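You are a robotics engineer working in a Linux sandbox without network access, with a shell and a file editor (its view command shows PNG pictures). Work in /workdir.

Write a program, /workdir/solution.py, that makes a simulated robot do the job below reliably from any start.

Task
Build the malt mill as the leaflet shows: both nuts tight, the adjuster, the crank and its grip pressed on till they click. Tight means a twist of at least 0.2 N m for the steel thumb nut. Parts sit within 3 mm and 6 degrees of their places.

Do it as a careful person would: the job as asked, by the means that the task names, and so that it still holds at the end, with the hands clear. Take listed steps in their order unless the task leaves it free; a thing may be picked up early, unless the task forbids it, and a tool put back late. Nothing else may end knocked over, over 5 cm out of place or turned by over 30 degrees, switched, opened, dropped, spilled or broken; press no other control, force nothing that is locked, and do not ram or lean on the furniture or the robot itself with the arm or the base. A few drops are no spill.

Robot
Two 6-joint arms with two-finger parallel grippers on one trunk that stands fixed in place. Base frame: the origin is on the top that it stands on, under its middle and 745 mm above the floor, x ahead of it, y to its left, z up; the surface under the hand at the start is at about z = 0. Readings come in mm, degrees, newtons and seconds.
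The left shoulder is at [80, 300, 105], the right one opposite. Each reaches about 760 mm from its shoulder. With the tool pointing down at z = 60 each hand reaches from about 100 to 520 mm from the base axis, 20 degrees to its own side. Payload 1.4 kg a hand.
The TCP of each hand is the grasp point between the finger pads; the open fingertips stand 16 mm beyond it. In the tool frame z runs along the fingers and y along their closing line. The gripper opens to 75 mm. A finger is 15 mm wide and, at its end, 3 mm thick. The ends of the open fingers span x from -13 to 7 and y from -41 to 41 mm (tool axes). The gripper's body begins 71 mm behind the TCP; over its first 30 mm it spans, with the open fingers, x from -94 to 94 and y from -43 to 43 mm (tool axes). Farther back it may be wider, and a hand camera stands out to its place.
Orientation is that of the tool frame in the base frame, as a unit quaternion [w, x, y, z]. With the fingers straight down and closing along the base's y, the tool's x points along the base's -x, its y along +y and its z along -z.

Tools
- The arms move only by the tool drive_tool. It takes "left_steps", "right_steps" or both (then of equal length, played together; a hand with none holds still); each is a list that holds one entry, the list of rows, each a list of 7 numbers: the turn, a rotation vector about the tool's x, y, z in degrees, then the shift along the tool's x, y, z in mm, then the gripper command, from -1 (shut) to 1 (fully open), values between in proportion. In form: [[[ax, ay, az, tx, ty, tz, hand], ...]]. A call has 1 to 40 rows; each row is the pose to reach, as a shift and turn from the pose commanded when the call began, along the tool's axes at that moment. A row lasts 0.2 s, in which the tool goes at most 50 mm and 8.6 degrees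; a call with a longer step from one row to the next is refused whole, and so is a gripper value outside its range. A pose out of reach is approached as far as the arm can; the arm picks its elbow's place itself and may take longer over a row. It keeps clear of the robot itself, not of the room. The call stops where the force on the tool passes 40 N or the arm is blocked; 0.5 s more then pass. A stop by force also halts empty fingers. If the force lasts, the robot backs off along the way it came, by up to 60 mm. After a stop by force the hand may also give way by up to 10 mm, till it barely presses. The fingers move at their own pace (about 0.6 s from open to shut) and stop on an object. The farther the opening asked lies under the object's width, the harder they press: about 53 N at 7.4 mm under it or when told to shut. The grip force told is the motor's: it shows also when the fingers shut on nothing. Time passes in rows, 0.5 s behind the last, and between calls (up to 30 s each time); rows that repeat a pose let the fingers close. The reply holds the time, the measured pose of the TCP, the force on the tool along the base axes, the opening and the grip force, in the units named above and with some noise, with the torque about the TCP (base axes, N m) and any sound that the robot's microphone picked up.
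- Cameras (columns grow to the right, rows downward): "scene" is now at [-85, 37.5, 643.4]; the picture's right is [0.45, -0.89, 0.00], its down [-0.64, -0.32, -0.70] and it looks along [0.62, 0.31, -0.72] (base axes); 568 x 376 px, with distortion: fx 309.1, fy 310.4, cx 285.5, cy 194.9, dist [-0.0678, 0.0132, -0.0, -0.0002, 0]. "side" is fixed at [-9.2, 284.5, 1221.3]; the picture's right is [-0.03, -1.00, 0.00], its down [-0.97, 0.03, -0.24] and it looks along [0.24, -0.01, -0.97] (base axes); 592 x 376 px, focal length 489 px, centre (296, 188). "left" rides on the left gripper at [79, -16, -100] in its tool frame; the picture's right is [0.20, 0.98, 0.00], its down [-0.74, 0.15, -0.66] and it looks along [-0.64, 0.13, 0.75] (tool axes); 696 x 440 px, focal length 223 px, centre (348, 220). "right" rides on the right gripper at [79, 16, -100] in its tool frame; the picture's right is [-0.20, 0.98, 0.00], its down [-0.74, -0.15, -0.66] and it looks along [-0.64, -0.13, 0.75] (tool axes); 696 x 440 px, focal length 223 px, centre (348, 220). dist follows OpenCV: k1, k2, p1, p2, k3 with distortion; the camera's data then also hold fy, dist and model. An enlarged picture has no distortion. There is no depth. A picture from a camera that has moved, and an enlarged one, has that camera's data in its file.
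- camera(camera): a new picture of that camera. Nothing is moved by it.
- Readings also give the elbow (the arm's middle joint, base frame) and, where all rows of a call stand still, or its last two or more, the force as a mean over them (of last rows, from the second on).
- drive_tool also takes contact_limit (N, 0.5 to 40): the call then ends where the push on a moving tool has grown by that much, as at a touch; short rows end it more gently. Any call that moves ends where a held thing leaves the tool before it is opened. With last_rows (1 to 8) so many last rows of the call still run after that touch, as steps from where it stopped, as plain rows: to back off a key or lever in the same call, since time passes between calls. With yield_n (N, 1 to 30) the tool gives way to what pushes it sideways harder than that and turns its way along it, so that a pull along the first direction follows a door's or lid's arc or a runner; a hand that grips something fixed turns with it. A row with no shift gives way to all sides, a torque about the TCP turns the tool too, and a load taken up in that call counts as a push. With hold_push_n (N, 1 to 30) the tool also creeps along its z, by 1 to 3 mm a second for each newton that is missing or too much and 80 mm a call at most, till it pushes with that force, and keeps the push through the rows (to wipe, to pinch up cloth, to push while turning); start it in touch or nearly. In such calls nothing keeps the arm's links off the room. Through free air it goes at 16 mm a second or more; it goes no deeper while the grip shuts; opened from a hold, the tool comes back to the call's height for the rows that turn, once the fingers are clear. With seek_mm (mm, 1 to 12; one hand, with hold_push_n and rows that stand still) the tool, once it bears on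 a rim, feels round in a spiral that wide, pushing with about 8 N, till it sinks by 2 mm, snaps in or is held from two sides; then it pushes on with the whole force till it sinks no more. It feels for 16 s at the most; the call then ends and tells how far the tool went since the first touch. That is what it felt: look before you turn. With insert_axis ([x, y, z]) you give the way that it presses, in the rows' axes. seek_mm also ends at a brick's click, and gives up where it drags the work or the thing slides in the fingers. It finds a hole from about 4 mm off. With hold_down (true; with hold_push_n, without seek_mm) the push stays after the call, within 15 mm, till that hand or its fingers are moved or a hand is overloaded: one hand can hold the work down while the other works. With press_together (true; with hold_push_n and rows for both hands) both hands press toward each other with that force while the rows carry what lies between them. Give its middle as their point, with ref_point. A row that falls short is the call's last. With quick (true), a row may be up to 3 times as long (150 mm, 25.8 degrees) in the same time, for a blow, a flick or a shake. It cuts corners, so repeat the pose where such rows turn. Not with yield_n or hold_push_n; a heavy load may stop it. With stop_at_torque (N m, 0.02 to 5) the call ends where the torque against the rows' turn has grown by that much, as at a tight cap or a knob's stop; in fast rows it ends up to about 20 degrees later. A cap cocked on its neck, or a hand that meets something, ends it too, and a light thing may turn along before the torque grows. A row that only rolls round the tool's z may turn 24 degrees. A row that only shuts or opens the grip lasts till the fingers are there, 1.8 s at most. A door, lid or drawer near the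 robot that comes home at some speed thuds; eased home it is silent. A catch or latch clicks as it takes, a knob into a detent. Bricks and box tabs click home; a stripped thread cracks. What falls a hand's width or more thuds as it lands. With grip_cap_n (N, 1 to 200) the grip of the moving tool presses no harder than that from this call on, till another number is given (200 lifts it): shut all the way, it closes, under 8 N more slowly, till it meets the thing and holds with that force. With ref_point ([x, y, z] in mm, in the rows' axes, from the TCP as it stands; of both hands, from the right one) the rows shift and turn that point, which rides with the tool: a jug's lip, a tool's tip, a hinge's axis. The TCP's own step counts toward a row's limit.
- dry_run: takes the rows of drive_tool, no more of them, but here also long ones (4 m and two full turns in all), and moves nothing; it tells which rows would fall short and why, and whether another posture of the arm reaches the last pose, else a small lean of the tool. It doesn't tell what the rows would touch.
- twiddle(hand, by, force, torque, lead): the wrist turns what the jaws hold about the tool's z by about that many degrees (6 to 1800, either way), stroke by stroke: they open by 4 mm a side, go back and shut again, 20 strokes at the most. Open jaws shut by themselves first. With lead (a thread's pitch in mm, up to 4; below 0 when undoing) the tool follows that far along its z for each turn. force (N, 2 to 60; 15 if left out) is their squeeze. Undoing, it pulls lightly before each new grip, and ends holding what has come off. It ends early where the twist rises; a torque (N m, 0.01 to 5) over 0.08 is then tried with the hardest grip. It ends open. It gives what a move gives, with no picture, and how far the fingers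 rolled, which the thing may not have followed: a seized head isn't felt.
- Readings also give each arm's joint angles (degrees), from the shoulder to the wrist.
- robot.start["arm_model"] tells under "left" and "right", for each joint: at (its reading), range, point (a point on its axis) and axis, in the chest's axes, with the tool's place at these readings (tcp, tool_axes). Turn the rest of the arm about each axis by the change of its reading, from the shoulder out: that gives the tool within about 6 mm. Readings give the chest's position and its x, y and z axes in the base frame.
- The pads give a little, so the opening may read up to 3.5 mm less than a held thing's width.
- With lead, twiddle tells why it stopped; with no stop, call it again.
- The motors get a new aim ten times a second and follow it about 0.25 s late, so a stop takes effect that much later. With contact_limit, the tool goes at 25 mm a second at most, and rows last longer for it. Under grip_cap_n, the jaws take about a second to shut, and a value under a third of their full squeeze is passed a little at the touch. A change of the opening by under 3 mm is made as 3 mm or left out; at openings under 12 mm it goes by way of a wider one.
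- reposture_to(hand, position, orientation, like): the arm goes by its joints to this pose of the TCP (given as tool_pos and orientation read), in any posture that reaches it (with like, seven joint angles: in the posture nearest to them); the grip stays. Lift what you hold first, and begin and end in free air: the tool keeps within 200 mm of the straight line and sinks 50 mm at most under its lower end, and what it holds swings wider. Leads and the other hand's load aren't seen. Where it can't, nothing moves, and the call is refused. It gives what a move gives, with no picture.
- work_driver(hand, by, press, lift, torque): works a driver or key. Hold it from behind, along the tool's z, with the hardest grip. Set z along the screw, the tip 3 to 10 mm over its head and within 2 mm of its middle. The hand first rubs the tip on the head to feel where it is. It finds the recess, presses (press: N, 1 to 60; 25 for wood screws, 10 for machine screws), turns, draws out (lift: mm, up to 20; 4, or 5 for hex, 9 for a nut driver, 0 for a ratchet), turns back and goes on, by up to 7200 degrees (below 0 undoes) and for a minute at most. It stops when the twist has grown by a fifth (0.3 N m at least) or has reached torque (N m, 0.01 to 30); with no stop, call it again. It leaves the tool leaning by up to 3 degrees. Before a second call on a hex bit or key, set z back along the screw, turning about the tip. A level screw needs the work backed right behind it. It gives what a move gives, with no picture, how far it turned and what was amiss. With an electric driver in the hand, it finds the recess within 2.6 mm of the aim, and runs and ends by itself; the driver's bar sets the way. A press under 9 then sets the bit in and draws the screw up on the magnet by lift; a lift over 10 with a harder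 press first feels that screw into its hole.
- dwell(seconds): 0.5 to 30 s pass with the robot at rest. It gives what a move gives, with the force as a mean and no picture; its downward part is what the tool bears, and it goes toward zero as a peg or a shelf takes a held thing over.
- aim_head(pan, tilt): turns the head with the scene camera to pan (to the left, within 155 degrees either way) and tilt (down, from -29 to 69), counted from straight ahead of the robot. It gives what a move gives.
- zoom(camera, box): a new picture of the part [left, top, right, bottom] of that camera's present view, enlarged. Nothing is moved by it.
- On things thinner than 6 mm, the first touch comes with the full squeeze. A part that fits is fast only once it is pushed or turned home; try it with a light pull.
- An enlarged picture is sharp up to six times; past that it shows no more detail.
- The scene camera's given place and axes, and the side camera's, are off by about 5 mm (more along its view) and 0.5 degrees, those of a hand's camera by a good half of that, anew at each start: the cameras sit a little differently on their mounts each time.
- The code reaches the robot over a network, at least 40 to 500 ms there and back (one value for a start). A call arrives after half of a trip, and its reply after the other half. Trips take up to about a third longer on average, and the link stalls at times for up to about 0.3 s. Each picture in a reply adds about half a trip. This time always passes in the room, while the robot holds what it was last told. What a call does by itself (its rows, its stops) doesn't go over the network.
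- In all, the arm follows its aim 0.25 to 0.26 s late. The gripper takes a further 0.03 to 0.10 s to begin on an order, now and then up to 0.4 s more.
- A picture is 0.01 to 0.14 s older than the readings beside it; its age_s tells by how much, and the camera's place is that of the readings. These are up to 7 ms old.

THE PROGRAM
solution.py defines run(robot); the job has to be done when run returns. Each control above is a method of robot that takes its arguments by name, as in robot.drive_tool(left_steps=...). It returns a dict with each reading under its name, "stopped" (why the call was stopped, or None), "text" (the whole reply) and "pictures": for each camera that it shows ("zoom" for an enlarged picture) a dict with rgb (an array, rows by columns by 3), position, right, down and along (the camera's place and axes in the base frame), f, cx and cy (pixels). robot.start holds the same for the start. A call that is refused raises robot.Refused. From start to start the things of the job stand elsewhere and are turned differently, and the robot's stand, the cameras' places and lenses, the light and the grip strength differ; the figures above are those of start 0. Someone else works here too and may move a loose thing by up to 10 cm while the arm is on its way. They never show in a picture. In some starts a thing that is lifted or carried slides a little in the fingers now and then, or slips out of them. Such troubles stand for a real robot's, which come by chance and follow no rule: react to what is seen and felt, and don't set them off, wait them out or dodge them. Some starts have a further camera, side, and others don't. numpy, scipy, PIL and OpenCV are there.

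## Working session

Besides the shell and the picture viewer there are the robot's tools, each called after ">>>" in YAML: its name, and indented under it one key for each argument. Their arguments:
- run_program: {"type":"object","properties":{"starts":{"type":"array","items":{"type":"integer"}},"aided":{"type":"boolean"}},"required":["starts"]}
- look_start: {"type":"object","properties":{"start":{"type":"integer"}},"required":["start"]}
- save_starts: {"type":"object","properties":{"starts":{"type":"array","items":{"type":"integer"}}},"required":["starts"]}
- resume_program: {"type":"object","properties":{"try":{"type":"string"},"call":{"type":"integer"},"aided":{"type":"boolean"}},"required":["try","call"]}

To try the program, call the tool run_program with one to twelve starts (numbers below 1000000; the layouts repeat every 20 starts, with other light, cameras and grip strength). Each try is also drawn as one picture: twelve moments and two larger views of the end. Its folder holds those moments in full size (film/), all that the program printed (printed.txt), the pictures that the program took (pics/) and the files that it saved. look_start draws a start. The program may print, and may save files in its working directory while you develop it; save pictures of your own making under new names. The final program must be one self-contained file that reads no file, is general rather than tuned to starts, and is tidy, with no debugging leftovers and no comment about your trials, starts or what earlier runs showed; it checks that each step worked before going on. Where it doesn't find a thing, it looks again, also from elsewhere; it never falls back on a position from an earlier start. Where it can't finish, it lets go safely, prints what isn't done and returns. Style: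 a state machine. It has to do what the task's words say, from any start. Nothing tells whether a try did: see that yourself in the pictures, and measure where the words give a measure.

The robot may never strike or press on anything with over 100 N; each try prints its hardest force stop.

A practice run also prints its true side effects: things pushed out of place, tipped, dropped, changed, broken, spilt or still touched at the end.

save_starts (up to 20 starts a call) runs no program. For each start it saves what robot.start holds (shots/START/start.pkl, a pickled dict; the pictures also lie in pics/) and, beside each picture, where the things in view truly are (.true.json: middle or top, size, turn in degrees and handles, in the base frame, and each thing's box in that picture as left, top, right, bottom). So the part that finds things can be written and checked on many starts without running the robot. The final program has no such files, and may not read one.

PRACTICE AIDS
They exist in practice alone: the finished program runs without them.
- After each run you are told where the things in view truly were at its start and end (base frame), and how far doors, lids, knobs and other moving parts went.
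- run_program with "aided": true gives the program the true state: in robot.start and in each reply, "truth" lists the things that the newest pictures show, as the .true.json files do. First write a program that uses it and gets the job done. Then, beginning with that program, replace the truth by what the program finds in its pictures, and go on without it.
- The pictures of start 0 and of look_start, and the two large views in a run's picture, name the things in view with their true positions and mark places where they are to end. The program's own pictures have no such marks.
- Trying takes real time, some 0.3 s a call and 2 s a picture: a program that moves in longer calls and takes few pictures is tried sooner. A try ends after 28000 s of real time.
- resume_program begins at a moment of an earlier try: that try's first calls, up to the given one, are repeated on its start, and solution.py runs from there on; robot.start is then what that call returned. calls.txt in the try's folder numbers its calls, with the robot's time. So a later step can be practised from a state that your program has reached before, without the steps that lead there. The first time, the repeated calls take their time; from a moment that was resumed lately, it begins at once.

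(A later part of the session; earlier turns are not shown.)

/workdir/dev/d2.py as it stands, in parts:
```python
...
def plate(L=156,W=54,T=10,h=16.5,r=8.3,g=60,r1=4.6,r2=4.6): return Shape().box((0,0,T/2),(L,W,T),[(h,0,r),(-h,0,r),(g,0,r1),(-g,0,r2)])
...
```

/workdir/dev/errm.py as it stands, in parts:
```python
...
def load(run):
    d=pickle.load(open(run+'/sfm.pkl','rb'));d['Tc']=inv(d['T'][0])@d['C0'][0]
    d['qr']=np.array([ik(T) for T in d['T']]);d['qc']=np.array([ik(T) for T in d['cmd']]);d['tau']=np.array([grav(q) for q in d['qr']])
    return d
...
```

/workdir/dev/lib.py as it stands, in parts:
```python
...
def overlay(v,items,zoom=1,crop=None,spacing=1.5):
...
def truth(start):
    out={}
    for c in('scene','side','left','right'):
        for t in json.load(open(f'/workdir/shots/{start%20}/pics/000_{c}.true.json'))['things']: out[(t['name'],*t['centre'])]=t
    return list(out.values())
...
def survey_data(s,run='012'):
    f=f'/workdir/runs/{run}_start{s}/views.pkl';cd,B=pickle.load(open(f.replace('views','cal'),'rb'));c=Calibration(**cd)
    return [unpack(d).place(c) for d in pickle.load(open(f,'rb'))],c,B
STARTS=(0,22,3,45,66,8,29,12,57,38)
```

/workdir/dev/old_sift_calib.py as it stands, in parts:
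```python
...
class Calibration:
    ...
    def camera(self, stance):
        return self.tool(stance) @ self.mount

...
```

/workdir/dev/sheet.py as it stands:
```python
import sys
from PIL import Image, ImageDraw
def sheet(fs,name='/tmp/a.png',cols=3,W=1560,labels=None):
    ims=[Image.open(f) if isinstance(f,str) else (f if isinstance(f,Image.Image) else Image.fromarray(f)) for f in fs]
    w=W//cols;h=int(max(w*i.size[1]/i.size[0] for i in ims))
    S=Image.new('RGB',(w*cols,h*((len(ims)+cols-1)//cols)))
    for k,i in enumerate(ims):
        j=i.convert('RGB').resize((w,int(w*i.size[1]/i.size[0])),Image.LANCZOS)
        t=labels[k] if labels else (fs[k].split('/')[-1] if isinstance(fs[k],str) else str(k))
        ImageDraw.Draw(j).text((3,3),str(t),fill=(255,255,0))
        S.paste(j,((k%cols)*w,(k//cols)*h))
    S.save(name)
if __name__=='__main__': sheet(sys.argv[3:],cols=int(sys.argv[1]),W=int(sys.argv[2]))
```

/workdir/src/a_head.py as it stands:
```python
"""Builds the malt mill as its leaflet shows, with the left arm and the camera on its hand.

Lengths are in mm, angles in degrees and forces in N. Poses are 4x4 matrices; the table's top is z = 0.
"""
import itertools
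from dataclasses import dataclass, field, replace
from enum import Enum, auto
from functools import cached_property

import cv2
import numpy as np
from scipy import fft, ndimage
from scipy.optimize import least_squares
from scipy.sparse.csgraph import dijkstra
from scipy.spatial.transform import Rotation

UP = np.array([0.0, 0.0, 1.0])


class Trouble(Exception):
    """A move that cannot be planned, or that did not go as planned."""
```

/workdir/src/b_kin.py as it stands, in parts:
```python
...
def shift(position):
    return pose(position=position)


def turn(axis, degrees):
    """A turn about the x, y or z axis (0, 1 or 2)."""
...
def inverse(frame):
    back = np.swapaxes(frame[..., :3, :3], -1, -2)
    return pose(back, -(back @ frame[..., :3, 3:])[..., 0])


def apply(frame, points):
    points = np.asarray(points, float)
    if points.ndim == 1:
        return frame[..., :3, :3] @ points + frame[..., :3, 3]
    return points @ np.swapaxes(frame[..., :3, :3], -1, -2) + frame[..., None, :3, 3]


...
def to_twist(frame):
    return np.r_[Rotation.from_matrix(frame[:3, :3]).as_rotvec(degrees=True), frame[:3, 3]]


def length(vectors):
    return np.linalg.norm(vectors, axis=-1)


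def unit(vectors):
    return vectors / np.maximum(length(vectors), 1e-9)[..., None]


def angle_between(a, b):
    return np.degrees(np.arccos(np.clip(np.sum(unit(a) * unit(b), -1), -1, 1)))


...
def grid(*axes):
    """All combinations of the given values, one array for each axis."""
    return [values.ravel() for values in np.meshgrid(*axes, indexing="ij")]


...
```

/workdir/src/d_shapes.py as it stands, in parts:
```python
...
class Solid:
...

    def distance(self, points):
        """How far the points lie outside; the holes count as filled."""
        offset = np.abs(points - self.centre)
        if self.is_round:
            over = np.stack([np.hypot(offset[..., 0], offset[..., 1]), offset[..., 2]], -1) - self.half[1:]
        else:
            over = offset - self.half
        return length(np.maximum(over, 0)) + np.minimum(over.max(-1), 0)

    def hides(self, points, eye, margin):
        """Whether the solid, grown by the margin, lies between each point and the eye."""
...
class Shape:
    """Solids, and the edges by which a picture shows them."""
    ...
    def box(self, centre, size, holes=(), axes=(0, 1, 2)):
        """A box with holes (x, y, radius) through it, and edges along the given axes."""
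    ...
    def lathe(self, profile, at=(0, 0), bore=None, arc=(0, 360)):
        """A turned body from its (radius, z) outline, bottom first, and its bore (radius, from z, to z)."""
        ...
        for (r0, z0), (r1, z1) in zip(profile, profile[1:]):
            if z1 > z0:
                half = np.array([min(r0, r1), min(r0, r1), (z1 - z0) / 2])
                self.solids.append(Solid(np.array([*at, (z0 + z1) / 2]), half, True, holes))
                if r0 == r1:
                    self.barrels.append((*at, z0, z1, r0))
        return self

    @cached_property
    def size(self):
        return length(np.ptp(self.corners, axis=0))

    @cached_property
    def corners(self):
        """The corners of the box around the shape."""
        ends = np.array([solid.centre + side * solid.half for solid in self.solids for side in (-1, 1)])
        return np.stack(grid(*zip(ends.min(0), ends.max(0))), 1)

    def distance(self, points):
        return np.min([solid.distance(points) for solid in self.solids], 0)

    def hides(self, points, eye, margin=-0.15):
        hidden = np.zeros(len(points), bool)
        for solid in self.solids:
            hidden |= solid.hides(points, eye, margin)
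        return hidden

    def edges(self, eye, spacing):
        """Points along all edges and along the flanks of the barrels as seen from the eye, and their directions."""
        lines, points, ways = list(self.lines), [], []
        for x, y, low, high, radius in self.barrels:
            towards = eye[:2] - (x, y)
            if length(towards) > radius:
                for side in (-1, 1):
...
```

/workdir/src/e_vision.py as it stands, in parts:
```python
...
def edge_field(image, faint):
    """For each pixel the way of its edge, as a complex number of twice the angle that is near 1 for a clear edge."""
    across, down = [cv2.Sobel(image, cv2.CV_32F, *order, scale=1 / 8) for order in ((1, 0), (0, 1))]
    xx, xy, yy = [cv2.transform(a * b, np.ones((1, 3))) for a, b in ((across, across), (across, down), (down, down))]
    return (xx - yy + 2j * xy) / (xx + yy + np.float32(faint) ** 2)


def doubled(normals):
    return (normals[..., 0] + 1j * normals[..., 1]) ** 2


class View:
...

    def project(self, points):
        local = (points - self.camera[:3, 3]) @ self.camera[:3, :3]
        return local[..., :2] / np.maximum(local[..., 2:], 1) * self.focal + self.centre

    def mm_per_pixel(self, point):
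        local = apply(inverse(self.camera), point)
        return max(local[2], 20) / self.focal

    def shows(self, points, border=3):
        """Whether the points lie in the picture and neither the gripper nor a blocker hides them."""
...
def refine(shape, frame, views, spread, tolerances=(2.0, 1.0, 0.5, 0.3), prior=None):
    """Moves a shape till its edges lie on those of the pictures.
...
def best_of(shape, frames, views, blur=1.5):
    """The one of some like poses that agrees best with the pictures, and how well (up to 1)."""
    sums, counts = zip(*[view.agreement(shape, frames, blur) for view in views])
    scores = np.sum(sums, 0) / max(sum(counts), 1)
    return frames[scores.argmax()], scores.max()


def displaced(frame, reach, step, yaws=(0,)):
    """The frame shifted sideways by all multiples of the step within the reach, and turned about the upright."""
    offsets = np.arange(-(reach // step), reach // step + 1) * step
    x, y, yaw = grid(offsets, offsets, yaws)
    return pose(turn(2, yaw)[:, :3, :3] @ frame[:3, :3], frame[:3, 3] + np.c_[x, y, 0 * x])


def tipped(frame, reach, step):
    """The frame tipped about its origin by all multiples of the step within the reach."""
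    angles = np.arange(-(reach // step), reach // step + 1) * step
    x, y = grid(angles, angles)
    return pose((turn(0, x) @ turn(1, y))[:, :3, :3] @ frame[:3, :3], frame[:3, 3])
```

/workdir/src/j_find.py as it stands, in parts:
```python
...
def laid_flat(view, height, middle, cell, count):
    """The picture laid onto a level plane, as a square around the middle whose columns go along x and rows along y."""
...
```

```bash
cd /workdir
python - <<'E'
p='/workdir/src/d_shapes.py';s=open(p).read()
s=s.replace('''    @cached_property
    def size(self):''','''    def add(self, other, offset):
        """Takes in another shape, shifted by the offset."""
        x, y, z = offset
        self.solids += [replace(solid, centre=solid.centre + offset, holes=tuple(
            np.add(hole, (x, y, 0, z, z)) for hole in solid.holes)) for solid in other.solids]
        self.lines += [np.add(line, offset) for line in other.lines]
        self.arcs += [np.add(arc, (x, y, z, 0, 0, 0)) for arc in other.arcs]
        self.barrels += [np.add(barrel, (x, y, z, z, 0)) for barrel in other.barrels]
        return self

    @cached_property
    def size(self):''')
s=s.replace('''    def distance(self, points):
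        return np.min([solid''','''    @cached_property
    def skin(self):
        """Points on the surface of the shape."""
        points = []
        for solid in self.solids:
            spots = np.stack(grid(*[np.linspace(-0.85, 0.85, 2 + int(half / 2.5)) for half in solid.half]), 1)
            if solid.is_round:
                out = np.maximum(length(spots[:, :2]), np.abs(spots[:, 2]))
            else:
                out = np.abs(spots).max(1)
            spots = solid.centre + (spots / out[:, None].clip(0.1))[out > 0.8] * solid.half
            for x, y, radius, low, high in solid.holes:
                spots = spots[(length(spots[:, :2] - (x, y)) > radius + 1) | (spots[:, 2] < low) | (spots[:, 2] > high)]
            points.append(spots)
        return np.concatenate(points)

    def distance(self, points):
        return np.min([solid''')
open(p,'w').write(s)

p='/workdir/src/e_vision.py';s=open(p).read()
s=s.replace('''    def project(self, points):''','''    def among(self, things, target):
        """The same view with those things as blockers that may stand between the camera and the target."""
        view, eye, middle = copy.copy(self), self.camera[:3, 3], target.middle()

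        def in_the_way(thing):
            sight = np.linspace(eye, middle, 20)
            return thing.kind.shape.distance(apply(inverse(thing.frame), sight)).min() < target.kind.shape.size / 2

        view.blockers = [thing for thing in things if thing is not target and in_the_way(thing)]
        return view

    def colours(self, thing):
        """The colours of the visible points of a thing."""
        points = thing.kind.shape.skin
        points = apply(thing.frame, points[~thing.kind.shape.hides(points, apply(inverse(thing.frame), self.camera[:3, 3]))])
        return self.sample(points[self.shows(points)])

    def sample(self, points):
        columns, rows = np.clip(np.round(self.project(points)), 0, self.size - 1).astype(int).T
        return self.smooth[rows, columns]

    def project(self, points):''')
open(p,'w').write(s)
p='/workdir/src/a_head.py';s=open(p).read()
s=s.replace("import itertools\n","import copy\nimport itertools\n")
open(p,'w').write(s)
E
cat > src/f_parts.py <<'E'


# ---------------------------------------------------------------- the things of the job

MAT_TOP, MILL_FLOOR = 12.0, 29.6
ROLLER_X, ROD_X, ROD_TOP, CRANK_ARM = 16.5, 60.0, 123.2, 100.0


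@dataclass
class Band:
    """A stretch where the fingers can hold a part. It runs along z of its frame, and they close along y."""
    width: float
    low: float
    high: float
    frame: np.ndarray = field(default_factory=lambda: np.eye(4))


@dataclass(eq=False)
class Kind:
    """A sort of thing. A part's frame lies under its middle as it sits in the mill, with z up."""
    name: str
    shape: Shape
    count: int = 1
    tint: str = "grey"
    bands: tuple = ()
    lies: tuple = ((0, 0),)  # the turns about x and y in which it can come to rest
    weight: float = 0.1
    centre: tuple = (0, 0, 8)
    is_round: bool = True
    reversible: bool = False

    def resting(self, turns):
        """The pose in which it rests with these turns, with its middle over the origin."""
        frame = turn(1, turns[1]) @ turn(0, turns[0])
        points = apply(frame, self.shape.edges(np.zeros(3), 2)[0])
        return shift([*-(points.min(0) + points.max(0))[:2] / 2, -points[:, 2].min()]) @ frame


@dataclass(eq=False)
class Thing:
    kind: Kind
    frame: np.ndarray

    def corners(self):
        return apply(self.frame, self.kind.shape.corners)

    def middle(self):
        return self.corners().mean(0)

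    def distance(self, points):
        return self.kind.shape.distance(apply(inverse(self.frame), points))


def roller(name, top):
    shape = Shape().lathe([(4, 0), (5, 1), (5, 16), (15, 16), (16, 17), (16, 91), (15, 92), (5, 92),
                           (5, top - 1), (4, top)])
    return Kind(name, shape, bands=(Band(32, 17, 91), Band(10, 92, top - 1)), lies=((0, 0), (0, 90)),
                weight=5.0, centre=(0, 0, 57))


def base_shape():
    shape = Shape().box((0, 0, -20), (199.6, 109.8, 14))
    shape.box((0, 0, -6.5), (155.7, 53.7, 13), [(side * ROLLER_X, 0, 8.2) for side in (-1, 1)])
    for side in (-1, 1):
        shape.lathe([(3.95, 0), (3.95, ROD_TOP - 1), (2.9, ROD_TOP)], (side * ROD_X, 0))
    return shape


def crank_shape():
    shape = Shape().lathe([(10.6, 0), (10.6, 24)], bore=(5.5, 0, 18))
    shape.box((CRANK_ARM / 2, 0, 28), (CRANK_ARM, 22, 8), axes=(0,))
    shape.lathe([(11, 24), (11, 32)], arc=(90, 270)).lathe([(11, 24), (11, 32)], (CRANK_ARM, 0), arc=(-90, 90))
    return shape.lathe([(3.4, 32), (3.4, 67), (2.6, 68)], (CRANK_ARM, 0))


ANY_WAY = (0, 0), (0, 90), (0, 180)
BASE = Kind("base", base_shape(), is_round=False)
BUSH = Kind("bush", Shape().lathe([(7, 0), (8, 1), (8, 9.3), (11, 9.3), (11, 16.3)], bore=(5.8, 0, 16.3)), 4, "tan",
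            (Band(22, 9.3, 16.3), Band(16, 1, 9.3)), ((0, 0), (0, 72), (0, 180)))
LONG_ROLLER, SHORT_ROLLER = roller("long roller", 145), roller("short roller", 133)
RING = Kind("ring", Shape().lathe([(11.5, 0), (11.5, 8.5)], bore=(5.4, 0, 8.5)), 2, "grey",
            (Band(23, 0, 8.5),), ((0, 0), (0, 90)), centre=(0, 0, 4.25), reversible=True)
TUBE = Kind("tube", Shape().lathe([(9.9, 0), (9.9, 93)], bore=(4.5, 0, 93)), 2, "black",
            (Band(20, 0, 93),), ((0, 0), (0, 90)), 0.3, (0, 0, 46.5), reversible=True)
PLATE = Kind("end plate", Shape().box((0, 0, 5), (155.7, 53.7, 9.7), [
    (side * x, 0, radius) for side in (-1, 1) for x, radius in ((ROLLER_X, 8.2), (ROD_X, 4.6))]), 1, "red",
    (Band(54, -24, 24, shift([0, 0, 5]) @ turn(1, 90)),), weight=2.0, centre=(0, 0, 5), is_round=False)
NUT = Kind("nut", Shape().lathe([(9, 0), (9, 4), (11.7, 4), (11.7, 16)], bore=(4.2, 0, 16)), 2, "grey",
           (Band(23.4, 4, 16),), ANY_WAY, 0.4)
ADJUSTER = Kind("adjuster", Shape().lathe([(11.5, 0), (11.5, 14.8), (10.3, 16)], bore=(5.2, 0, 12)), 1, "yellow",
                (Band(23, 0, 14.8),), ANY_WAY)
CRANK = Kind("crank", crank_shape(), 1, "green", (
    Band(22, 0, 32), Band(21.2, 0, 23, turn(2, 90)), Band(8, 12, 90, shift([0, 0, 28]) @ turn(1, 90) @ turn(2, 90)),
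    Band(6.8, 33, 67, shift([CRANK_ARM, 0, 0]) @ turn(2, 90))),
    ((0, 0), (90, 0), (-90, 0), (0, 15), (180, -20)), 0.7, (42, 0, 26), is_round=False)
GRIP = Kind("grip", Shape().lathe([(10.5, 0), (11.5, 1), (11.5, 58), (9.5, 60)], bore=(4.2, 0, 40)), 1, "tan",
            (Band(23, 1, 58),), ANY_WAY, 0.2, (0, 0, 31))
PARTS = BUSH, LONG_ROLLER, SHORT_ROLLER, RING, TUBE, PLATE, NUT, ADJUSTER, CRANK, GRIP

STANDS, CRANK_REST = np.array([[100, 280.4, MAT_TOP], [100, 190.3, MAT_TOP]]), np.array([10, -283.5, MAT_TOP])


def bench_shape():
    """The mat, with the two roller stands, the crank's rest and the battens for the end plate."""
    shape = Shape().box((0, 0, MAT_TOP / 2), (320, 740, MAT_TOP)).box(CRANK_REST + 12 * UP, (44, 16, 24))
    for stand, side in zip(STANDS, (-1, 1)):
        shape.box(stand + 9 * UP, (34, 34, 18), [(*stand[:2], 5.5)]).box((100, 40 * side, MAT_TOP + 5), (66, 8, 10))
    return shape


BENCH = Kind("bench", bench_shape(), is_round=False)


def block(low, high, frame=np.eye(4)):
    """A box-shaped space to keep out of."""
    return Thing(Kind("block", Shape().box(np.add(low, high) / 2, np.subtract(high, low))), frame)


def surroundings(bench):
    """The leaning leaflets, the wall behind them and the clutter on both sides of the mat."""
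    return [block((0, -295, 0), (40, 155, 420), bench @ shift([180, 0, 0]) @ turn(1, 30)),
            block((0, -800, 0), (40, 800, 420), bench @ shift([191, 0, 0]) @ turn(1, 30)),
            block((330, -800, 0), (400, 800, 900), bench),
            block((-500, -800, 0), (200, -465, 45), bench), block((-500, 525, 0), (200, 800, 70), bench)]


TRUNK = [block((-95, -60, 0), (50, 60, 800)), block((-100, -430, 0), (600, -235, 500))]
E
python - <<'E'
p='/workdir/src/j_find.py';s=open(p).read()
s+='''

# ---------------------------------------------------------------- finding the loose parts

CELL, CELLS = 2.0, 168


@dataclass
class Find:
    thing: Thing
    score: float


def from_above(kind, turns):
    """The edges that show a resting part from above, as points and directions, and their usual height."""
    frame = kind.resting(turns)
    eye = apply(inverse(frame), 320 * UP)
    points, ways = kind.shape.edges(eye, 1.5)
    clear = ~kind.shape.hides(points, eye, -0.05)
    points, ways = apply(frame, points[clear]), ways[clear] @ frame[:3, :3].T
    height = np.median(points[:, 2])
    level_ones = (np.abs(points[:, 2] - height) < 20) & (np.abs(ways[:, 2]) < 0.8)
    return points[level_ones], unit(ways[level_ones, :2]), height


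def plane_spectrum(view, height, hidden):
    """The spectrum of the edges that a view shows on a level plane, and that plane's first corner."""
    eye, along = view.camera[:3, 3], view.camera[:3, :3] @ np.r_[(view.size / 2 - view.centre) / view.focal, 1]
    flat, corner = laid_flat(view, height, eye + along * (height - eye[2]) / along[2], CELL / 2, 2 * CELLS)
    edges = np.nan_to_num(edge_field(cv2.resize(flat, (CELLS, CELLS), interpolation=cv2.INTER_AREA), 2 + view.grain))
    corner[:2] += CELL / 4
    rows, columns = grid(np.arange(CELLS), np.arange(CELLS))
    points = corner + CELL * np.c_[columns, rows, 0 * rows]
    shown = view.shows(points)
    for thing in hidden:
        back = inverse(thing.frame)
        shown[shown] = ~thing.kind.shape.hides(apply(back, points[shown]), apply(back, eye), 2)
    return fft.fft2((edges * shown.reshape(CELLS, CELLS)).astype(np.complex64)), corner


def hunches(kind, views, planes, hidden):
    """Where the views, matched with the part's look from above, suggest it: (score, view, point, pose about it)."""
    found = []
    for turns in kind.lies:
        points, ways, height = from_above(kind, turns)
        plane = 15 * round((height + 0.7 * MAT_TOP) / 15)
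        if plane not in planes:
            planes[plane] = [plane_spectrum(view, plane, hidden) for view in views]
        spectra = np.array([spectrum for spectrum, _ in planes[plane]])
        symmetric = kind.is_round and turns[1] % 180 == 0
        best, best_yaw = np.zeros((2, len(views), CELLS, CELLS), np.float32)
        for yaw in [0] if symmetric else np.arange(0, 360, 600 / kind.shape.size):
            rotation, template = turn(2, yaw)[:2, :2], np.zeros((CELLS, CELLS), np.complex64)
            columns, rows = np.round(points[:, :2] @ rotation.T / CELL).astype(int).T
            np.add.at(template, (rows, columns), -doubled(ways @ rotation.T) / len(points))
            scores = fft.ifft2(spectra * fft.fft2(template).conj()).real
            best_yaw[scores > best] = yaw
            best = np.maximum(best, scores)
        for index, row, column in np.argwhere((best == ndimage.maximum_filter(best, (1, 7, 7))) & (best > 0.25)):
            about = turn(2, best_yaw[index, row, column]) @ shift(-height * UP) @ kind.resting(turns)
            found.append((best[index, row, column], views[index],
                          planes[plane][index][1] + [CELL * column, CELL * row, 0], about))
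    return sorted(found, key=lambda hunch: -hunch[0])


def views_of(thing, views, others, count=4):
    """The views that show most of the thing, and largest."""
    points = apply(thing.frame, thing.kind.shape.skin[::5])
    worth = np.array([view.shows(points).mean() ** 3 / view.mm_per_pixel(thing.middle()) for view in views])
    return [views[index].among(others, thing) for index in np.argsort(-worth)[:count] if worth[index] > 0.2 * worth.max()]


def home_in(kind, frame, views, tolerances=(2.0, 1.2, 0.8, 0.5)):
    """Fits a resting part that lies within some mm and degrees of the frame."""
    middle = kind.shape.corners.mean(0)
    shape = Shape().add(kind.shape, -middle)
    frame = best_of(shape, displaced(frame @ shift(middle), 4.5, 1.5, (-3, 0, 3)), views, 2)[0]
    if shape.size > 50:
        frame = best_of(shape, tipped(frame, 16, 2), views, 2)[0]
    fit = refine(shape, frame, views, [5, 5, 5, 3, 3, 3], tolerances)
    return replace(fit, frame=fit.frame @ shift(-middle))


def follow_up(kind, hunch, views, others):
    """Checks a hunch in several views, along the line of sight on which it came up."""
    _, view, point, about = hunch
    sight = point - view.camera[:3, 3]
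    lowest = apply(about, kind.shape.skin)[:, 2].min() + point[2]
    frames = shift(point + np.outer(np.arange(-3, 36, 3) - lowest, sight / sight[2])) @ about
    views = views_of(Thing(kind, frames[5]), views, others)
    if not views:
        return None
    frame = best_of(kind.shape, np.concatenate([displaced(frame, 2, 2) for frame in frames]), views, 2.5)[0]
    fit = home_in(kind, frame, views)
    thing = Thing(kind, fit.frame)
    return Find(thing, fit.support)
'''
open(p,'w').write(s)
E
cd dev && cat >> lib.py <<'E'
NAMES={'bronze bush':BUSH,'short idler roller':SHORT_ROLLER,'white thrust ring':RING,'black spacer tube':TUBE,'red end plate':PLATE,'steel thumb nut':NUT,'yellow gap adjuster':ADJUSTER,'green crank':CRANK,'wooden crank grip':GRIP}
def kind_of(name): return LONG_ROLLER if name.startswith('long') else NAMES.get(name)
def true_parts(s,bench):
    T=[(kind_of(t['name']),np.array(t['centre']),t['tilt']) for t in truth(s) if kind_of(t['name'])]
    T+={2:[(RING,np.array([301,711,5.]),0)],9:[(RING,np.array([292,698,11.]),90)],12:[(BUSH,np.array([129,335,8.]),0)]}.get(s%20,[])
    return [(k,apply(bench,c-[310 if s%20==12 else 360,320,0]),t) for k,c,t in T]
E
cat > t10.py <<'E'
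from lib import *
for s in map(int,sys.argv[1:]):
    V,c,B=survey_data(s);bench=B@turn(2,-90)@shift([45,0,-41.6]);base=Thing(BASE,B);T=true_parts(s,bench);planes={};t0=time.time()
    hidden=[base]+surroundings(bench)[:2];others=[base,Thing(BENCH,bench)];print('start',s)
    for kind in PARTS:
        H=hunches(kind,V[12:],planes,hidden);t1=time.time();kept=[]
        for h in H:
            if all(length(h[2][:2]-k[2][:2])>9 or length(to_twist(inverse(h[3])@k[3])[:3])>30 for k in kept): kept.append(h)
        out=[]
        for k,p,t in T:
            if k is kind:
                r=[(i,h[0]) for i,h in enumerate(kept) if length((apply(h[3],kind.shape.corners.mean(0))+h[2]-p)[:2])<12 and abs(angle_between(h[3][:3,2],UP)-t)<25]
                if r: f=follow_up(kind,kept[r[0][0]],V,others);out.append('#%d %.2f>%.2f d%.0f'%(*r[0],f.score,length(f.thing.middle()-p)))
                else: out.append('MISS%s'%p.round())
        print('  ',kind.name,len(kept),out,'%.1fs'%(t1-t0));t0=time.time()
E
OMP_NUM_THREADS=1 python t10.py 0 8 12
```

```text
start 0
   bush 1997 ['#1 0.97>0.40 d1', '#17 0.84>0.49 d2', '#4 0.96>0.54 d0', '#7 0.95>0.62 d2'] 2.2s
   long roller 1103 ['#3 0.69>0.43 d2'] 1.6s
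   short roller 1082 ['#2 0.77>0.49 d3'] 1.2s
   ring 2111 ['#2 0.97>0.55 d2', '#3 0.97>0.53 d2'] 0.6s
   tube 1442 ['#26 0.74>0.57 d0', '#23 0.75>0.60 d1'] 0.7s
   end plate 215 ['#0 0.76>0.50 d2'] 0.7s
   nut 2326 ['#3 0.95>0.51 d1', '#0 0.96>0.52 d2'] 0.9s
   adjuster 2486 ['#7 0.98>0.49 d1'] 0.7s
   crank 4276 ['#0 0.78>0.40 d1'] 5.9s
   grip 1908 ['#68 0.58>0.39 d0'] 1.6s
start 8
   bush 1944 ['#3 0.97>0.67 d1', '#5 0.96>0.54 d1', '#2 0.97>0.59 d1', '#58 0.60>0.24 d8'] 1.9s
   long roller 1141 ['#7 0.61>0.38 d2'] 1.3s
   short roller 1087 ['#6 0.61>0.34 d2'] 1.0s
   ring 2139 ['#1 0.98>0.67 d0', '#0 0.98>0.64 d1'] 0.6s
   tube 1425 ['#20 0.72>0.58 d2', '#17 0.73>0.51 d2'] 0.6s
   end plate 220 ['#0 0.70>0.67 d0'] 0.6s
   nut 2289 ['#3 0.96>0.62 d3', '#2 0.96>0.57 d1'] 0.9s
   adjuster 2514 ['#6 0.98>0.51 d1'] 0.8s
   crank 4321 ['#8 0.68>0.26 d11'] 6.2s
   grip 1940 ['#33 0.75>0.26 d3'] 1.8s
start 12
   bush 1932 ['#0 0.98>0.59 d1', '#7 0.95>0.51 d1', '#2 0.97>0.64 d1', '#8 0.95>0.58 d0'] 2.4s
   long roller 1213 ['#1 0.66>0.47 d2'] 1.5s
   short roller 1198 ['#12 0.58>0.37 d2'] 1.2s
   ring 2105 ['#2 0.97>0.72 d2', '#0 0.98>0.63 d2'] 0.7s
   tube 1493 ['#18 0.83>0.66 d1', '#40 0.71>0.67 d1'] 0.7s
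   end plate 265 ['#0 0.79>0.62 d1'] 0.8s
   nut 2292 ['#5 0.94>0.49 d1', '#0 0.97>0.59 d0'] 1.0s
   adjuster 2492 ['#3 0.98>0.47 d0'] 0.9s
   crank 4440 ['#0 0.86>0.51 d1'] 7.2s
   grip 2052 ['#52 0.74>0.46 d1'] 1.8s/workdir/src/e_vision.py:9: RuntimeWarning: invalid value encountered in divide
  return (xx - yy + 2j * xy) / (xx + yy + np.float32(faint) ** 2)
```

```bash
cd /workdir/dev && cat > t11.py <<'E'
from lib import *
import warnings;warnings.simplefilter('ignore')
R={}
for s in STARTS:
    V,c,B=survey_data(s);bench=B@turn(2,-90)@shift([45,0,-41.6]);base=Thing(BASE,B);T=true_parts(s,bench);planes={}
    hidden=[base]+surroundings(bench)[:2];others=[base,Thing(BENCH,bench)];R[s]=[]
    for kind in PARTS:
        H=hunches(kind,V[12:],planes,hidden)
        for k,p,t in T:
            if k is kind:
                r=[h for h in H[:1500] if length((apply(h[3],kind.shape.corners.mean(0))+h[2]-p)[:2])<12 and abs(angle_between(h[3][:3,2],UP)-t)<25][:5]
                F=[follow_up(kind,h,V,others) for h in r];f=max(F,key=lambda f:f.score,default=None)
                if f is None or length(f.thing.middle()-p)>4: print(s,kind.name,p.round(),t,'MISS',f and (f.score,f.thing.middle()-p))
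                else: R[s].append((kind.name,f.thing.frame,f.score))
pickle.dump(R,open('true_fits.pkl','wb'))
E
time OMP_NUM_THREADS=1 python t11.py; cat > t12.py <<'E'
from lib import *
import matplotlib
E
python t12.py
```

```text
22 grip [140.  16.  10.] 90 MISS (np.float64(0.41242930339657824), array([ 3.36,  0.59, -2.46]))
66 bush [200. 707.   9.] 90 MISS (np.float64(0.23657882873304645), array([ 2.23,  4.38, -3.3 ]))
8 bush [419. 701.   9.] 73 MISS (np.float64(0.25201792610417445), array([-0.06,  0.12, -4.56]))
29 ring [283. 698.  10.] 90 MISS (np.float64(0.3092489536774088), array([-0.72,  7.03,  2.81]))
38 short roller [513. 619.  27.] 90 MISS (np.float64(0.3900048453096512), array([ 3.41, -0.61, -2.45]))
real	3m36.124s
user	3m31.939s
sys	0m1.209s
Traceback (most recent call last):
  File "/workdir/dev/t12.py", line 2, in <module>
    import matplotlib
ModuleNotFoundError: No module named 'matplotlib'
```

```bash
cd /workdir/dev && cat > t12.py <<'E'
from lib import *
R=pickle.load(open('true_fits.pkl','rb'));K={k.name:k for k in PARTS};O={}
for s in STARTS:
    V,c,B=survey_data(s);bench=B@turn(2,-90)@shift([45,0,-41.6]);others=[Thing(BASE,B),Thing(BENCH,bench)]
    for n,f,sc in R[s]:
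        t=Thing(K[n],f);vs=views_of(t,V,others);C=np.array([np.median(v.colours(t),0) for v in vs if len(v.colours(t))>5]);ref=np.array([np.quantile(v.smooth[::8,::8,1],.5) for v in vs if len(v.colours(t))>5])
        ft=np.c_[np.log((C[:,0]+4)/(C[:,1]+4)),np.log((C[:,2]+4)/(C[:,1]+4)),np.log((C[:,1]+4)/ref)]
        O.setdefault(n,[]).append(np.r_[np.median(ft,0),np.median(C[:,1]),sc,best_of(t.kind.shape,f[None],vs,1)[1]])
for n,x in O.items(): print('%-12s'%n,'min',np.min(x,0),'med',np.median(x,0),'max',np.max(x,0))
E
python t12.py
```

```text
bush         min [ 0.11 -0.6  -0.57 66.81  0.4   0.53] med [  0.22  -0.5   -0.13 100.62   0.56   0.88] max [  0.31  -0.37   0.17 156.27   0.68   0.94]
long roller  min [ -0.06  -0.11   0.03 114.49   0.32   0.45] med [ -0.    -0.07   0.11 122.34   0.43   0.6 ] max [  0.04  -0.04   0.18 148.14   0.47   0.64]
short roller min [-0.04 -0.15 -0.18 97.95  0.34  0.48] med [  0.01  -0.08   0.05 122.94   0.44   0.62] max [  0.04  -0.05   0.21 146.72   0.58   0.84]
ring         min [ -0.03  -0.07   0.11 124.64   0.54   0.85] med [  0.    -0.05   0.39 182.5    0.64   0.95] max [  0.05  -0.03   0.56 218.29   0.85   0.99]
tube         min [-0.12 -0.14 -1.13 30.97  0.41  0.71] med [-0.06 -0.06 -0.84 38.09  0.6   0.83] max [-0.   -0.02 -0.64 59.04  0.68  0.9 ]
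end plate    min [ 0.87 -0.18 -0.42 55.14  0.5   0.77] med [ 0.97 -0.14 -0.33 68.62  0.64  0.91] max [ 1.03 -0.11 -0.29 84.55  0.76  0.93]
nut          min [-0.15 -0.1  -0.38 65.99  0.34  0.59] med [-0.09 -0.05 -0.19 79.23  0.53  0.8 ] max [ -0.06  -0.02  -0.09 111.     0.62   0.9 ]
adjuster     min [  0.11  -1.27   0.   125.48   0.35   0.83] med [  0.16  -1.03   0.34 140.65   0.46   0.92] max [  0.2   -0.9    0.6  183.77   0.51   0.95]
crank        min [-0.53 -0.34 -0.41 65.59  0.36  0.53] med [-0.42 -0.29 -0.13 82.49  0.48  0.65] max [ -0.36  -0.28   0.12 107.38   0.59   0.73]
grip         min [ 0.08 -0.44 -0.53 64.1   0.3   0.38] med [  0.23  -0.39  -0.06 108.76   0.42   0.67] max [  0.29  -0.28   0.26 136.9    0.59   0.8 ]
```

```bash
cd /workdir && python - <<'E'
p='/workdir/src/f_parts.py';s=open(p).read()
s=s.replace('''    tint: str = "grey"
''','''    colour: tuple = (122, 122, 114)
''')
for a,b in [('4, "tan",','4, (126, 100, 59),'),('2, "grey",\n            (Band(23,','2, (182, 182, 173),\n            (Band(23,'),('2, "black"','2, (37, 40, 37)'),('1, "red"','1, (188, 69, 59)'),('2, "grey"','2, (73, 80, 76)'),('1, "yellow"','1, (165, 140, 47)'),('1, "green"','1, (53, 82, 60)'),('1, "tan"','1, (138, 109, 72)')]:
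    assert a in s,a;s=s.replace(a,b)
s=s.replace('''    def distance(self, points):
        return self.kind''','''    def skin(self):
        return apply(self.frame, self.kind.shape.skin)

    def overlaps(self, other):
        return min(np.quantile(a.distance(b.skin()), 0.08) for a, b in ((self, other), (other, self))) < -2

    def distance(self, points):
        return self.kind''')
open(p,'w').write(s)
p='/workdir/src/e_vision.py';s=open(p).read()
s=s.replace("return (xx - yy + 2j * xy) / (xx + yy + np.float32(faint) ** 2)","return (xx - yy + 2j * xy) * (1 / (xx + yy + np.float32(faint) ** 2))")
open(p,'w').write(s)
p='/workdir/src/j_find.py';s=open(p).read()
s=s[:s.index("def follow_up")]+'''def off_colour(thing, views):
    """How unlike its kind the thing is coloured in the views; up to 2 is usual."""
    medians = [np.median(colours, 0) for colours in (view.colours(thing) for view in views) if len(colours) > 5]
    if not medians:
        return 9.0
    red, green, blue = np.log(np.add(medians, 4) / np.add(thing.kind.colour, 4)).T
    return length(np.median([(red - green) / 0.08, (blue - green) / 0.11, green / 0.3], 1))


def judge(kind, fit, views):
    """A find whose score is above 0.5 for a true part, and seldom else."""
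    thing = Thing(kind, fit.frame)
    edges = fit.support + 0.5 * best_of(kind.shape, fit.frame[None], views, 1)[1]
    return Find(thing, edges - 0.15 * max(off_colour(thing, views) - 1.5, 0))


def follow_up(thing, eye, views, others):
    """Looks for a thing in several views, along the line of sight on which it came up in one."""
    sight = thing.middle() - eye
    frames = shift(np.outer(np.arange(-3, 36, 3) - thing.skin()[:, 2].min(), sight / sight[2])) @ thing.frame
    views = views_of(Thing(thing.kind, frames[5]), views, others)
    if not views:
        return Find(thing, 0.0)
    frame = best_of(thing.kind.shape, np.concatenate([displaced(frame, 2, 2) for frame in frames]), views, 2.5)[0]
    return judge(thing.kind, home_in(thing.kind, frame, views), views)


def finds_of(kind, count, views, planes, known, hidden):
    """Follows up the best hunches for a kind, but none twice and none that a known part explains."""
    finds, tried = [], []
    for _, view, point, about in hunches(kind, views, planes, hidden)[:600]:
        thing, eye = Thing(kind, shift(point) @ about), view.camera[:3, 3]
        sight = unit(thing.middle() - eye)

        def in_line(other):
            return length(np.cross(other.middle() - eye, sight)) < 4 + kind.shape.size / 12

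        sure = [find.thing for find in finds if find.score > 0.8] + [part for part in known if part.kind in PARTS]
        alike = [other for other in tried if np.abs(other.frame - thing.frame)[:3, 2 * kind.is_round:3].max() < 0.4]
        if not any(map(in_line, sure + alike)) and off_colour(thing, [view]) < 4:
            finds.append(follow_up(thing, eye, views, known))
            tried += [thing, replace(thing, frame=shift(finds[-1].thing.middle() - thing.middle()) @ thing.frame)]
            if len(finds) >= 14 + 3 * count or sum(find.score > 0.9 for find in finds) >= count + 1:
                break
    return finds


def find_parts(wanted, views, known, hidden):
    """The parts of the wanted kinds (a list, with repeats) that the views show, apart from the known things."""
    planes, finds, parts = {}, [], []
    for kind in dict.fromkeys(wanted):
        finds += finds_of(kind, wanted.count(kind), views, planes, known, hidden)
    for find in sorted(finds, key=lambda find: -find.score):
        thing = find.thing
        if (find.score > 0.42 and sum(part.kind is thing.kind for part in parts) < wanted.count(thing.kind)
                and not any(map(thing.overlaps, known + parts))):
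            parts.append(thing)
            thing.score = find.score
    find_parts.all = finds
    return parts
'''
open(p,'w').write(s)
E
cd dev && cat > t13.py <<'E'
from lib import *
for s in map(int,sys.argv[1:]):
    V,c,B=survey_data(s);bench=B@turn(2,-90)@shift([45,0,-41.6]);base=Thing(BASE,B);T=true_parts(s,bench);t0=time.time()
    hidden=[base]+surroundings(bench)[:2];others=[base,Thing(BENCH,bench)]
    P=find_parts([k for k in PARTS for _ in range(k.count)],V,others,hidden);o=[]
    for p in P:
        d,t=min((length(p.middle()-c),t) for k,c,t in T if k is p.kind);tl=angle_between(p.frame[:3,2],UP)
        o.append('%s %.2f'%(p.kind.name[:5],p.score)+(' BAD(%.0f %.0f/%.0f %s)'%(d,tl,t,p.middle().round()) if d>4 or abs(tl-t)>12 else ''))
    false=[(round(float(f.score),2),f.thing.kind.name) for f in find_parts.all if min(length(f.thing.middle()-c) for k,c,t in T)>25]
    print(s,len(P),'%.0fs'%(time.time()-t0),', '.join(o),'| false',sorted(false)[::-1][:3],len(find_parts.all),flush=True)
E
export OMP_NUM_THREADS=1; python t13.py 0 22 3 45 66 > /tmp/o1 & python t13.py 8 29 12 57 38; wait; cat /tmp/o1
```

```text
8 12 43s ring 1.18, end p 1.12, ring 1.12, bush 1.11, bush 1.01, nut 0.98, bush 0.96, adjus 0.93, long  0.69, short 0.66 BAD(117 89/90 [451. 608.  44.]), crank 0.54 BAD(12 88/90 [342.  96.  22.]), grip 0.45 BAD(265 2/90 [ 428. -189.   62.]) | false [(0.7, 'adjuster'), (0.61, 'end plate'), (0.61, 'end plate')] 151
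29 15 45s end p 1.14, ring 1.06, nut 1.03, tube 1.01, bush 1.00, grip 0.99, adjus 0.98, bush 0.96, nut 0.96, ring 0.95 BAD(664 82/0 [ 233. -186.   11.]), bush 0.91, bush 0.87, crank 0.87, long  0.71, short 0.68 BAD(154 90/90 [501. 489.  28.]) | false [(0.95, 'ring'), (0.65, 'ring'), (0.6, 'end plate')] 167
12 15 43s ring 1.21, bush 1.10, tube 1.09, end p 1.09, ring 1.07, bush 1.04, nut 1.02, bush 1.01, bush 0.94, nut 0.89, adjus 0.89, crank 0.87, grip 0.81, long  0.78, short 0.71 BAD(62 88/90 [440. 638.  27.]) | false [(0.62, 'end plate'), (0.57, 'ring'), (0.57, 'ring')] 155
57 13 43s ring 1.23, ring 1.16, bush 1.12, end p 1.02, bush 1.00, bush 0.97, adjus 0.93, nut 0.91, short 0.76, crank 0.70, grip 0.68, long  0.68 BAD(269 88/83 [480. 677.  26.]), tube 0.47 BAD(184 90/0 [502. 327.  33.]) | false [(0.67, 'ring'), (0.6, 'short roller'), (0.56, 'long roller')] 152
38 14 44s ring 1.34, ring 1.29, bush 1.13, bush 1.13, bush 0.98, nut 0.97, end p 0.94, bush 0.90, nut 0.85, crank 0.78, adjus 0.73, grip 0.72, long  0.70, short 0.64 BAD(185 91/90 [491. 435.  26.]) | false [(0.8, 'grip'), (0.67, 'bush'), (0.62, 'ring')] 170
0 15 43s bush 1.08, ring 1.02, ring 1.01, tube 1.00, bush 0.96, bush 0.92, nut 0.91, end p 0.91, nut 0.90, short 0.88, adjus 0.85, bush 0.74, long  0.74, grip 0.67, crank 0.65 | false [(0.77, 'ring'), (0.69, 'ring'), (0.62, 'long roller')] 165
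22 14 44s bush 1.09, nut 1.04, ring 1.01, short 1.00, bush 0.99, ring 0.98 BAD(639 82/0 [ 226. -177.   14.]), crank 0.95, end p 0.94, adjus 0.92, bush 0.91, long  0.87 BAD(78 0/90 [423. 708.  71.]), bush 0.83, nut 0.78 BAD(530 9/0 [281. 720.   0.]), grip 0.71 | false [(0.98, 'ring'), (0.56, 'crank'), (0.49, 'bush')] 150
3 13 43s ring 1.17, end p 1.15, ring 1.11, bush 1.07, nut 1.01, bush 0.95, bush 0.94, nut 0.94, bush 0.89, adjus 0.84, long  0.63, crank 0.62, short 0.56 | false [(0.97, 'ring'), (0.66, 'ring'), (0.63, 'end plate')] 171
45 15 43s ring 1.29, end p 1.23, ring 1.10, bush 1.06, bush 1.06, bush 1.05, bush 1.04, tube 0.95, nut 0.90, nut 0.88, grip 0.85, crank 0.83, adjus 0.80, long  0.76, short 0.67 BAD(187 89/90 [467. 468.  27.]) | false [(0.98, 'ring'), (0.65, 'ring'), (0.63, 'end plate')] 169
66 14 43s ring 1.24, bush 1.12, end p 1.11, bush 1.05, bush 1.04, tube 1.03, ring 1.02, nut 0.98, adjus 0.91, short 0.89, nut 0.84, crank 0.83, long  0.80 BAD(295 0/90 [436. 705.  71.]), grip 0.75 | false [(0.61, 'end plate'), (0.61, 'end plate'), (0.58, 'ring')] 170
```

```bash
cd /workdir/dev && cat > t12.py <<'E'
from lib import *
R=pickle.load(open('true_fits.pkl','rb'));K={k.name:k for k in PARTS};O={};ims=[]
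for s in STARTS:
    V,c,B=survey_data(s);bench=B@turn(2,-90)@shift([45,0,-41.6]);others=[Thing(BASE,B),Thing(BENCH,bench)]
    for n,f,sc in R[s]:
        t=Thing(K[n],f);vs=views_of(t,V,others)
        if 'roller' in n:
            top=t.kind.shape.corners[:,2].max()
            for v in vs[:2]:
                e=apply(inverse(f),v.camera[:3,3]);d=unit(e*[1,1,0])*5;O.setdefault(n,[]).append(v.sample(apply(f,d+np.outer(top-np.arange(1,20,2),UP))))
        if n=='nut': print(s,[np.median(v.colours(t),0).round().astype(int).tolist() for v in vs if len(v.colours(t))>5])
        if n in('grip','crank') and len(ims)<12: ims.append(overlay(vs[0],[t],3,1.3,3))
for n,x in O.items(): print(n,np.median(x,0).round().astype(int).tolist())
sheet(ims,cols=4)
E
python t12.py
```

```text
0 [[71, 82, 78], [65, 73, 69], [186, 190, 190], [55, 66, 64]]
0 [[60, 69, 66], [191, 194, 194], [53, 62, 62], [53, 63, 60]]
22 [[208, 206, 202], [64, 73, 67], [78, 87, 84], [48, 58, 58]]
22 [[90, 94, 87], [88, 93, 86], [53, 57, 54], [81, 90, 86]]
3 [[100, 99, 89], [88, 94, 86], [76, 81, 76], [62, 69, 69]]
3 [[205, 201, 195], [86, 92, 83], [49, 54, 52], [93, 98, 92]]
45 [[160, 162, 160], [61, 71, 67], [63, 74, 70], [64, 75, 71]]
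45 [[82, 84, 81], [64, 72, 68], [52, 62, 60]]
66 [[126, 130, 124], [156, 156, 151], [65, 72, 69], [31, 36, 35]]
66 [[195, 195, 190], [42, 48, 48], [61, 68, 64], [56, 80, 68]]
8 [[142, 148, 142], [65, 74, 71]]
8 [[70, 78, 72], [164, 166, 163], [78, 87, 82], [58, 67, 64]]
29 [[82, 87, 79], [210, 205, 196], [61, 70, 64], [27, 33, 32]]
29 [[172, 168, 162], [71, 78, 70], [24, 30, 29]]
12 [[59, 66, 61], [133, 129, 126], [61, 68, 65], [62, 69, 64]]
12 [[50, 57, 57], [121, 119, 116], [70, 73, 70], [53, 60, 56]]
57 [[82, 88, 81], [72, 81, 74], [178, 173, 166], [52, 59, 55]]
57 [[193, 189, 185], [65, 74, 68], [75, 80, 74], [67, 73, 68]]
38 [[102, 108, 97], [198, 196, 190], [56, 64, 58], [94, 101, 91]]
38 [[113, 114, 108], [113, 113, 105], [42, 52, 50], [77, 86, 77]]
long roller [[120, 147, 125], [90, 132, 96], [87, 133, 95], [89, 137, 99], [88, 135, 98], [148, 163, 146], [169, 172, 166], [174, 179, 175], [169, 172, 165], [173, 183, 179]]
short roller [[185, 172, 95], [187, 180, 61], [200, 181, 62], [198, 183, 58], [196, 182, 66], [182, 173, 113], [170, 169, 154], [156, 156, 153], [153, 159, 154], [152, 157, 154]]
```

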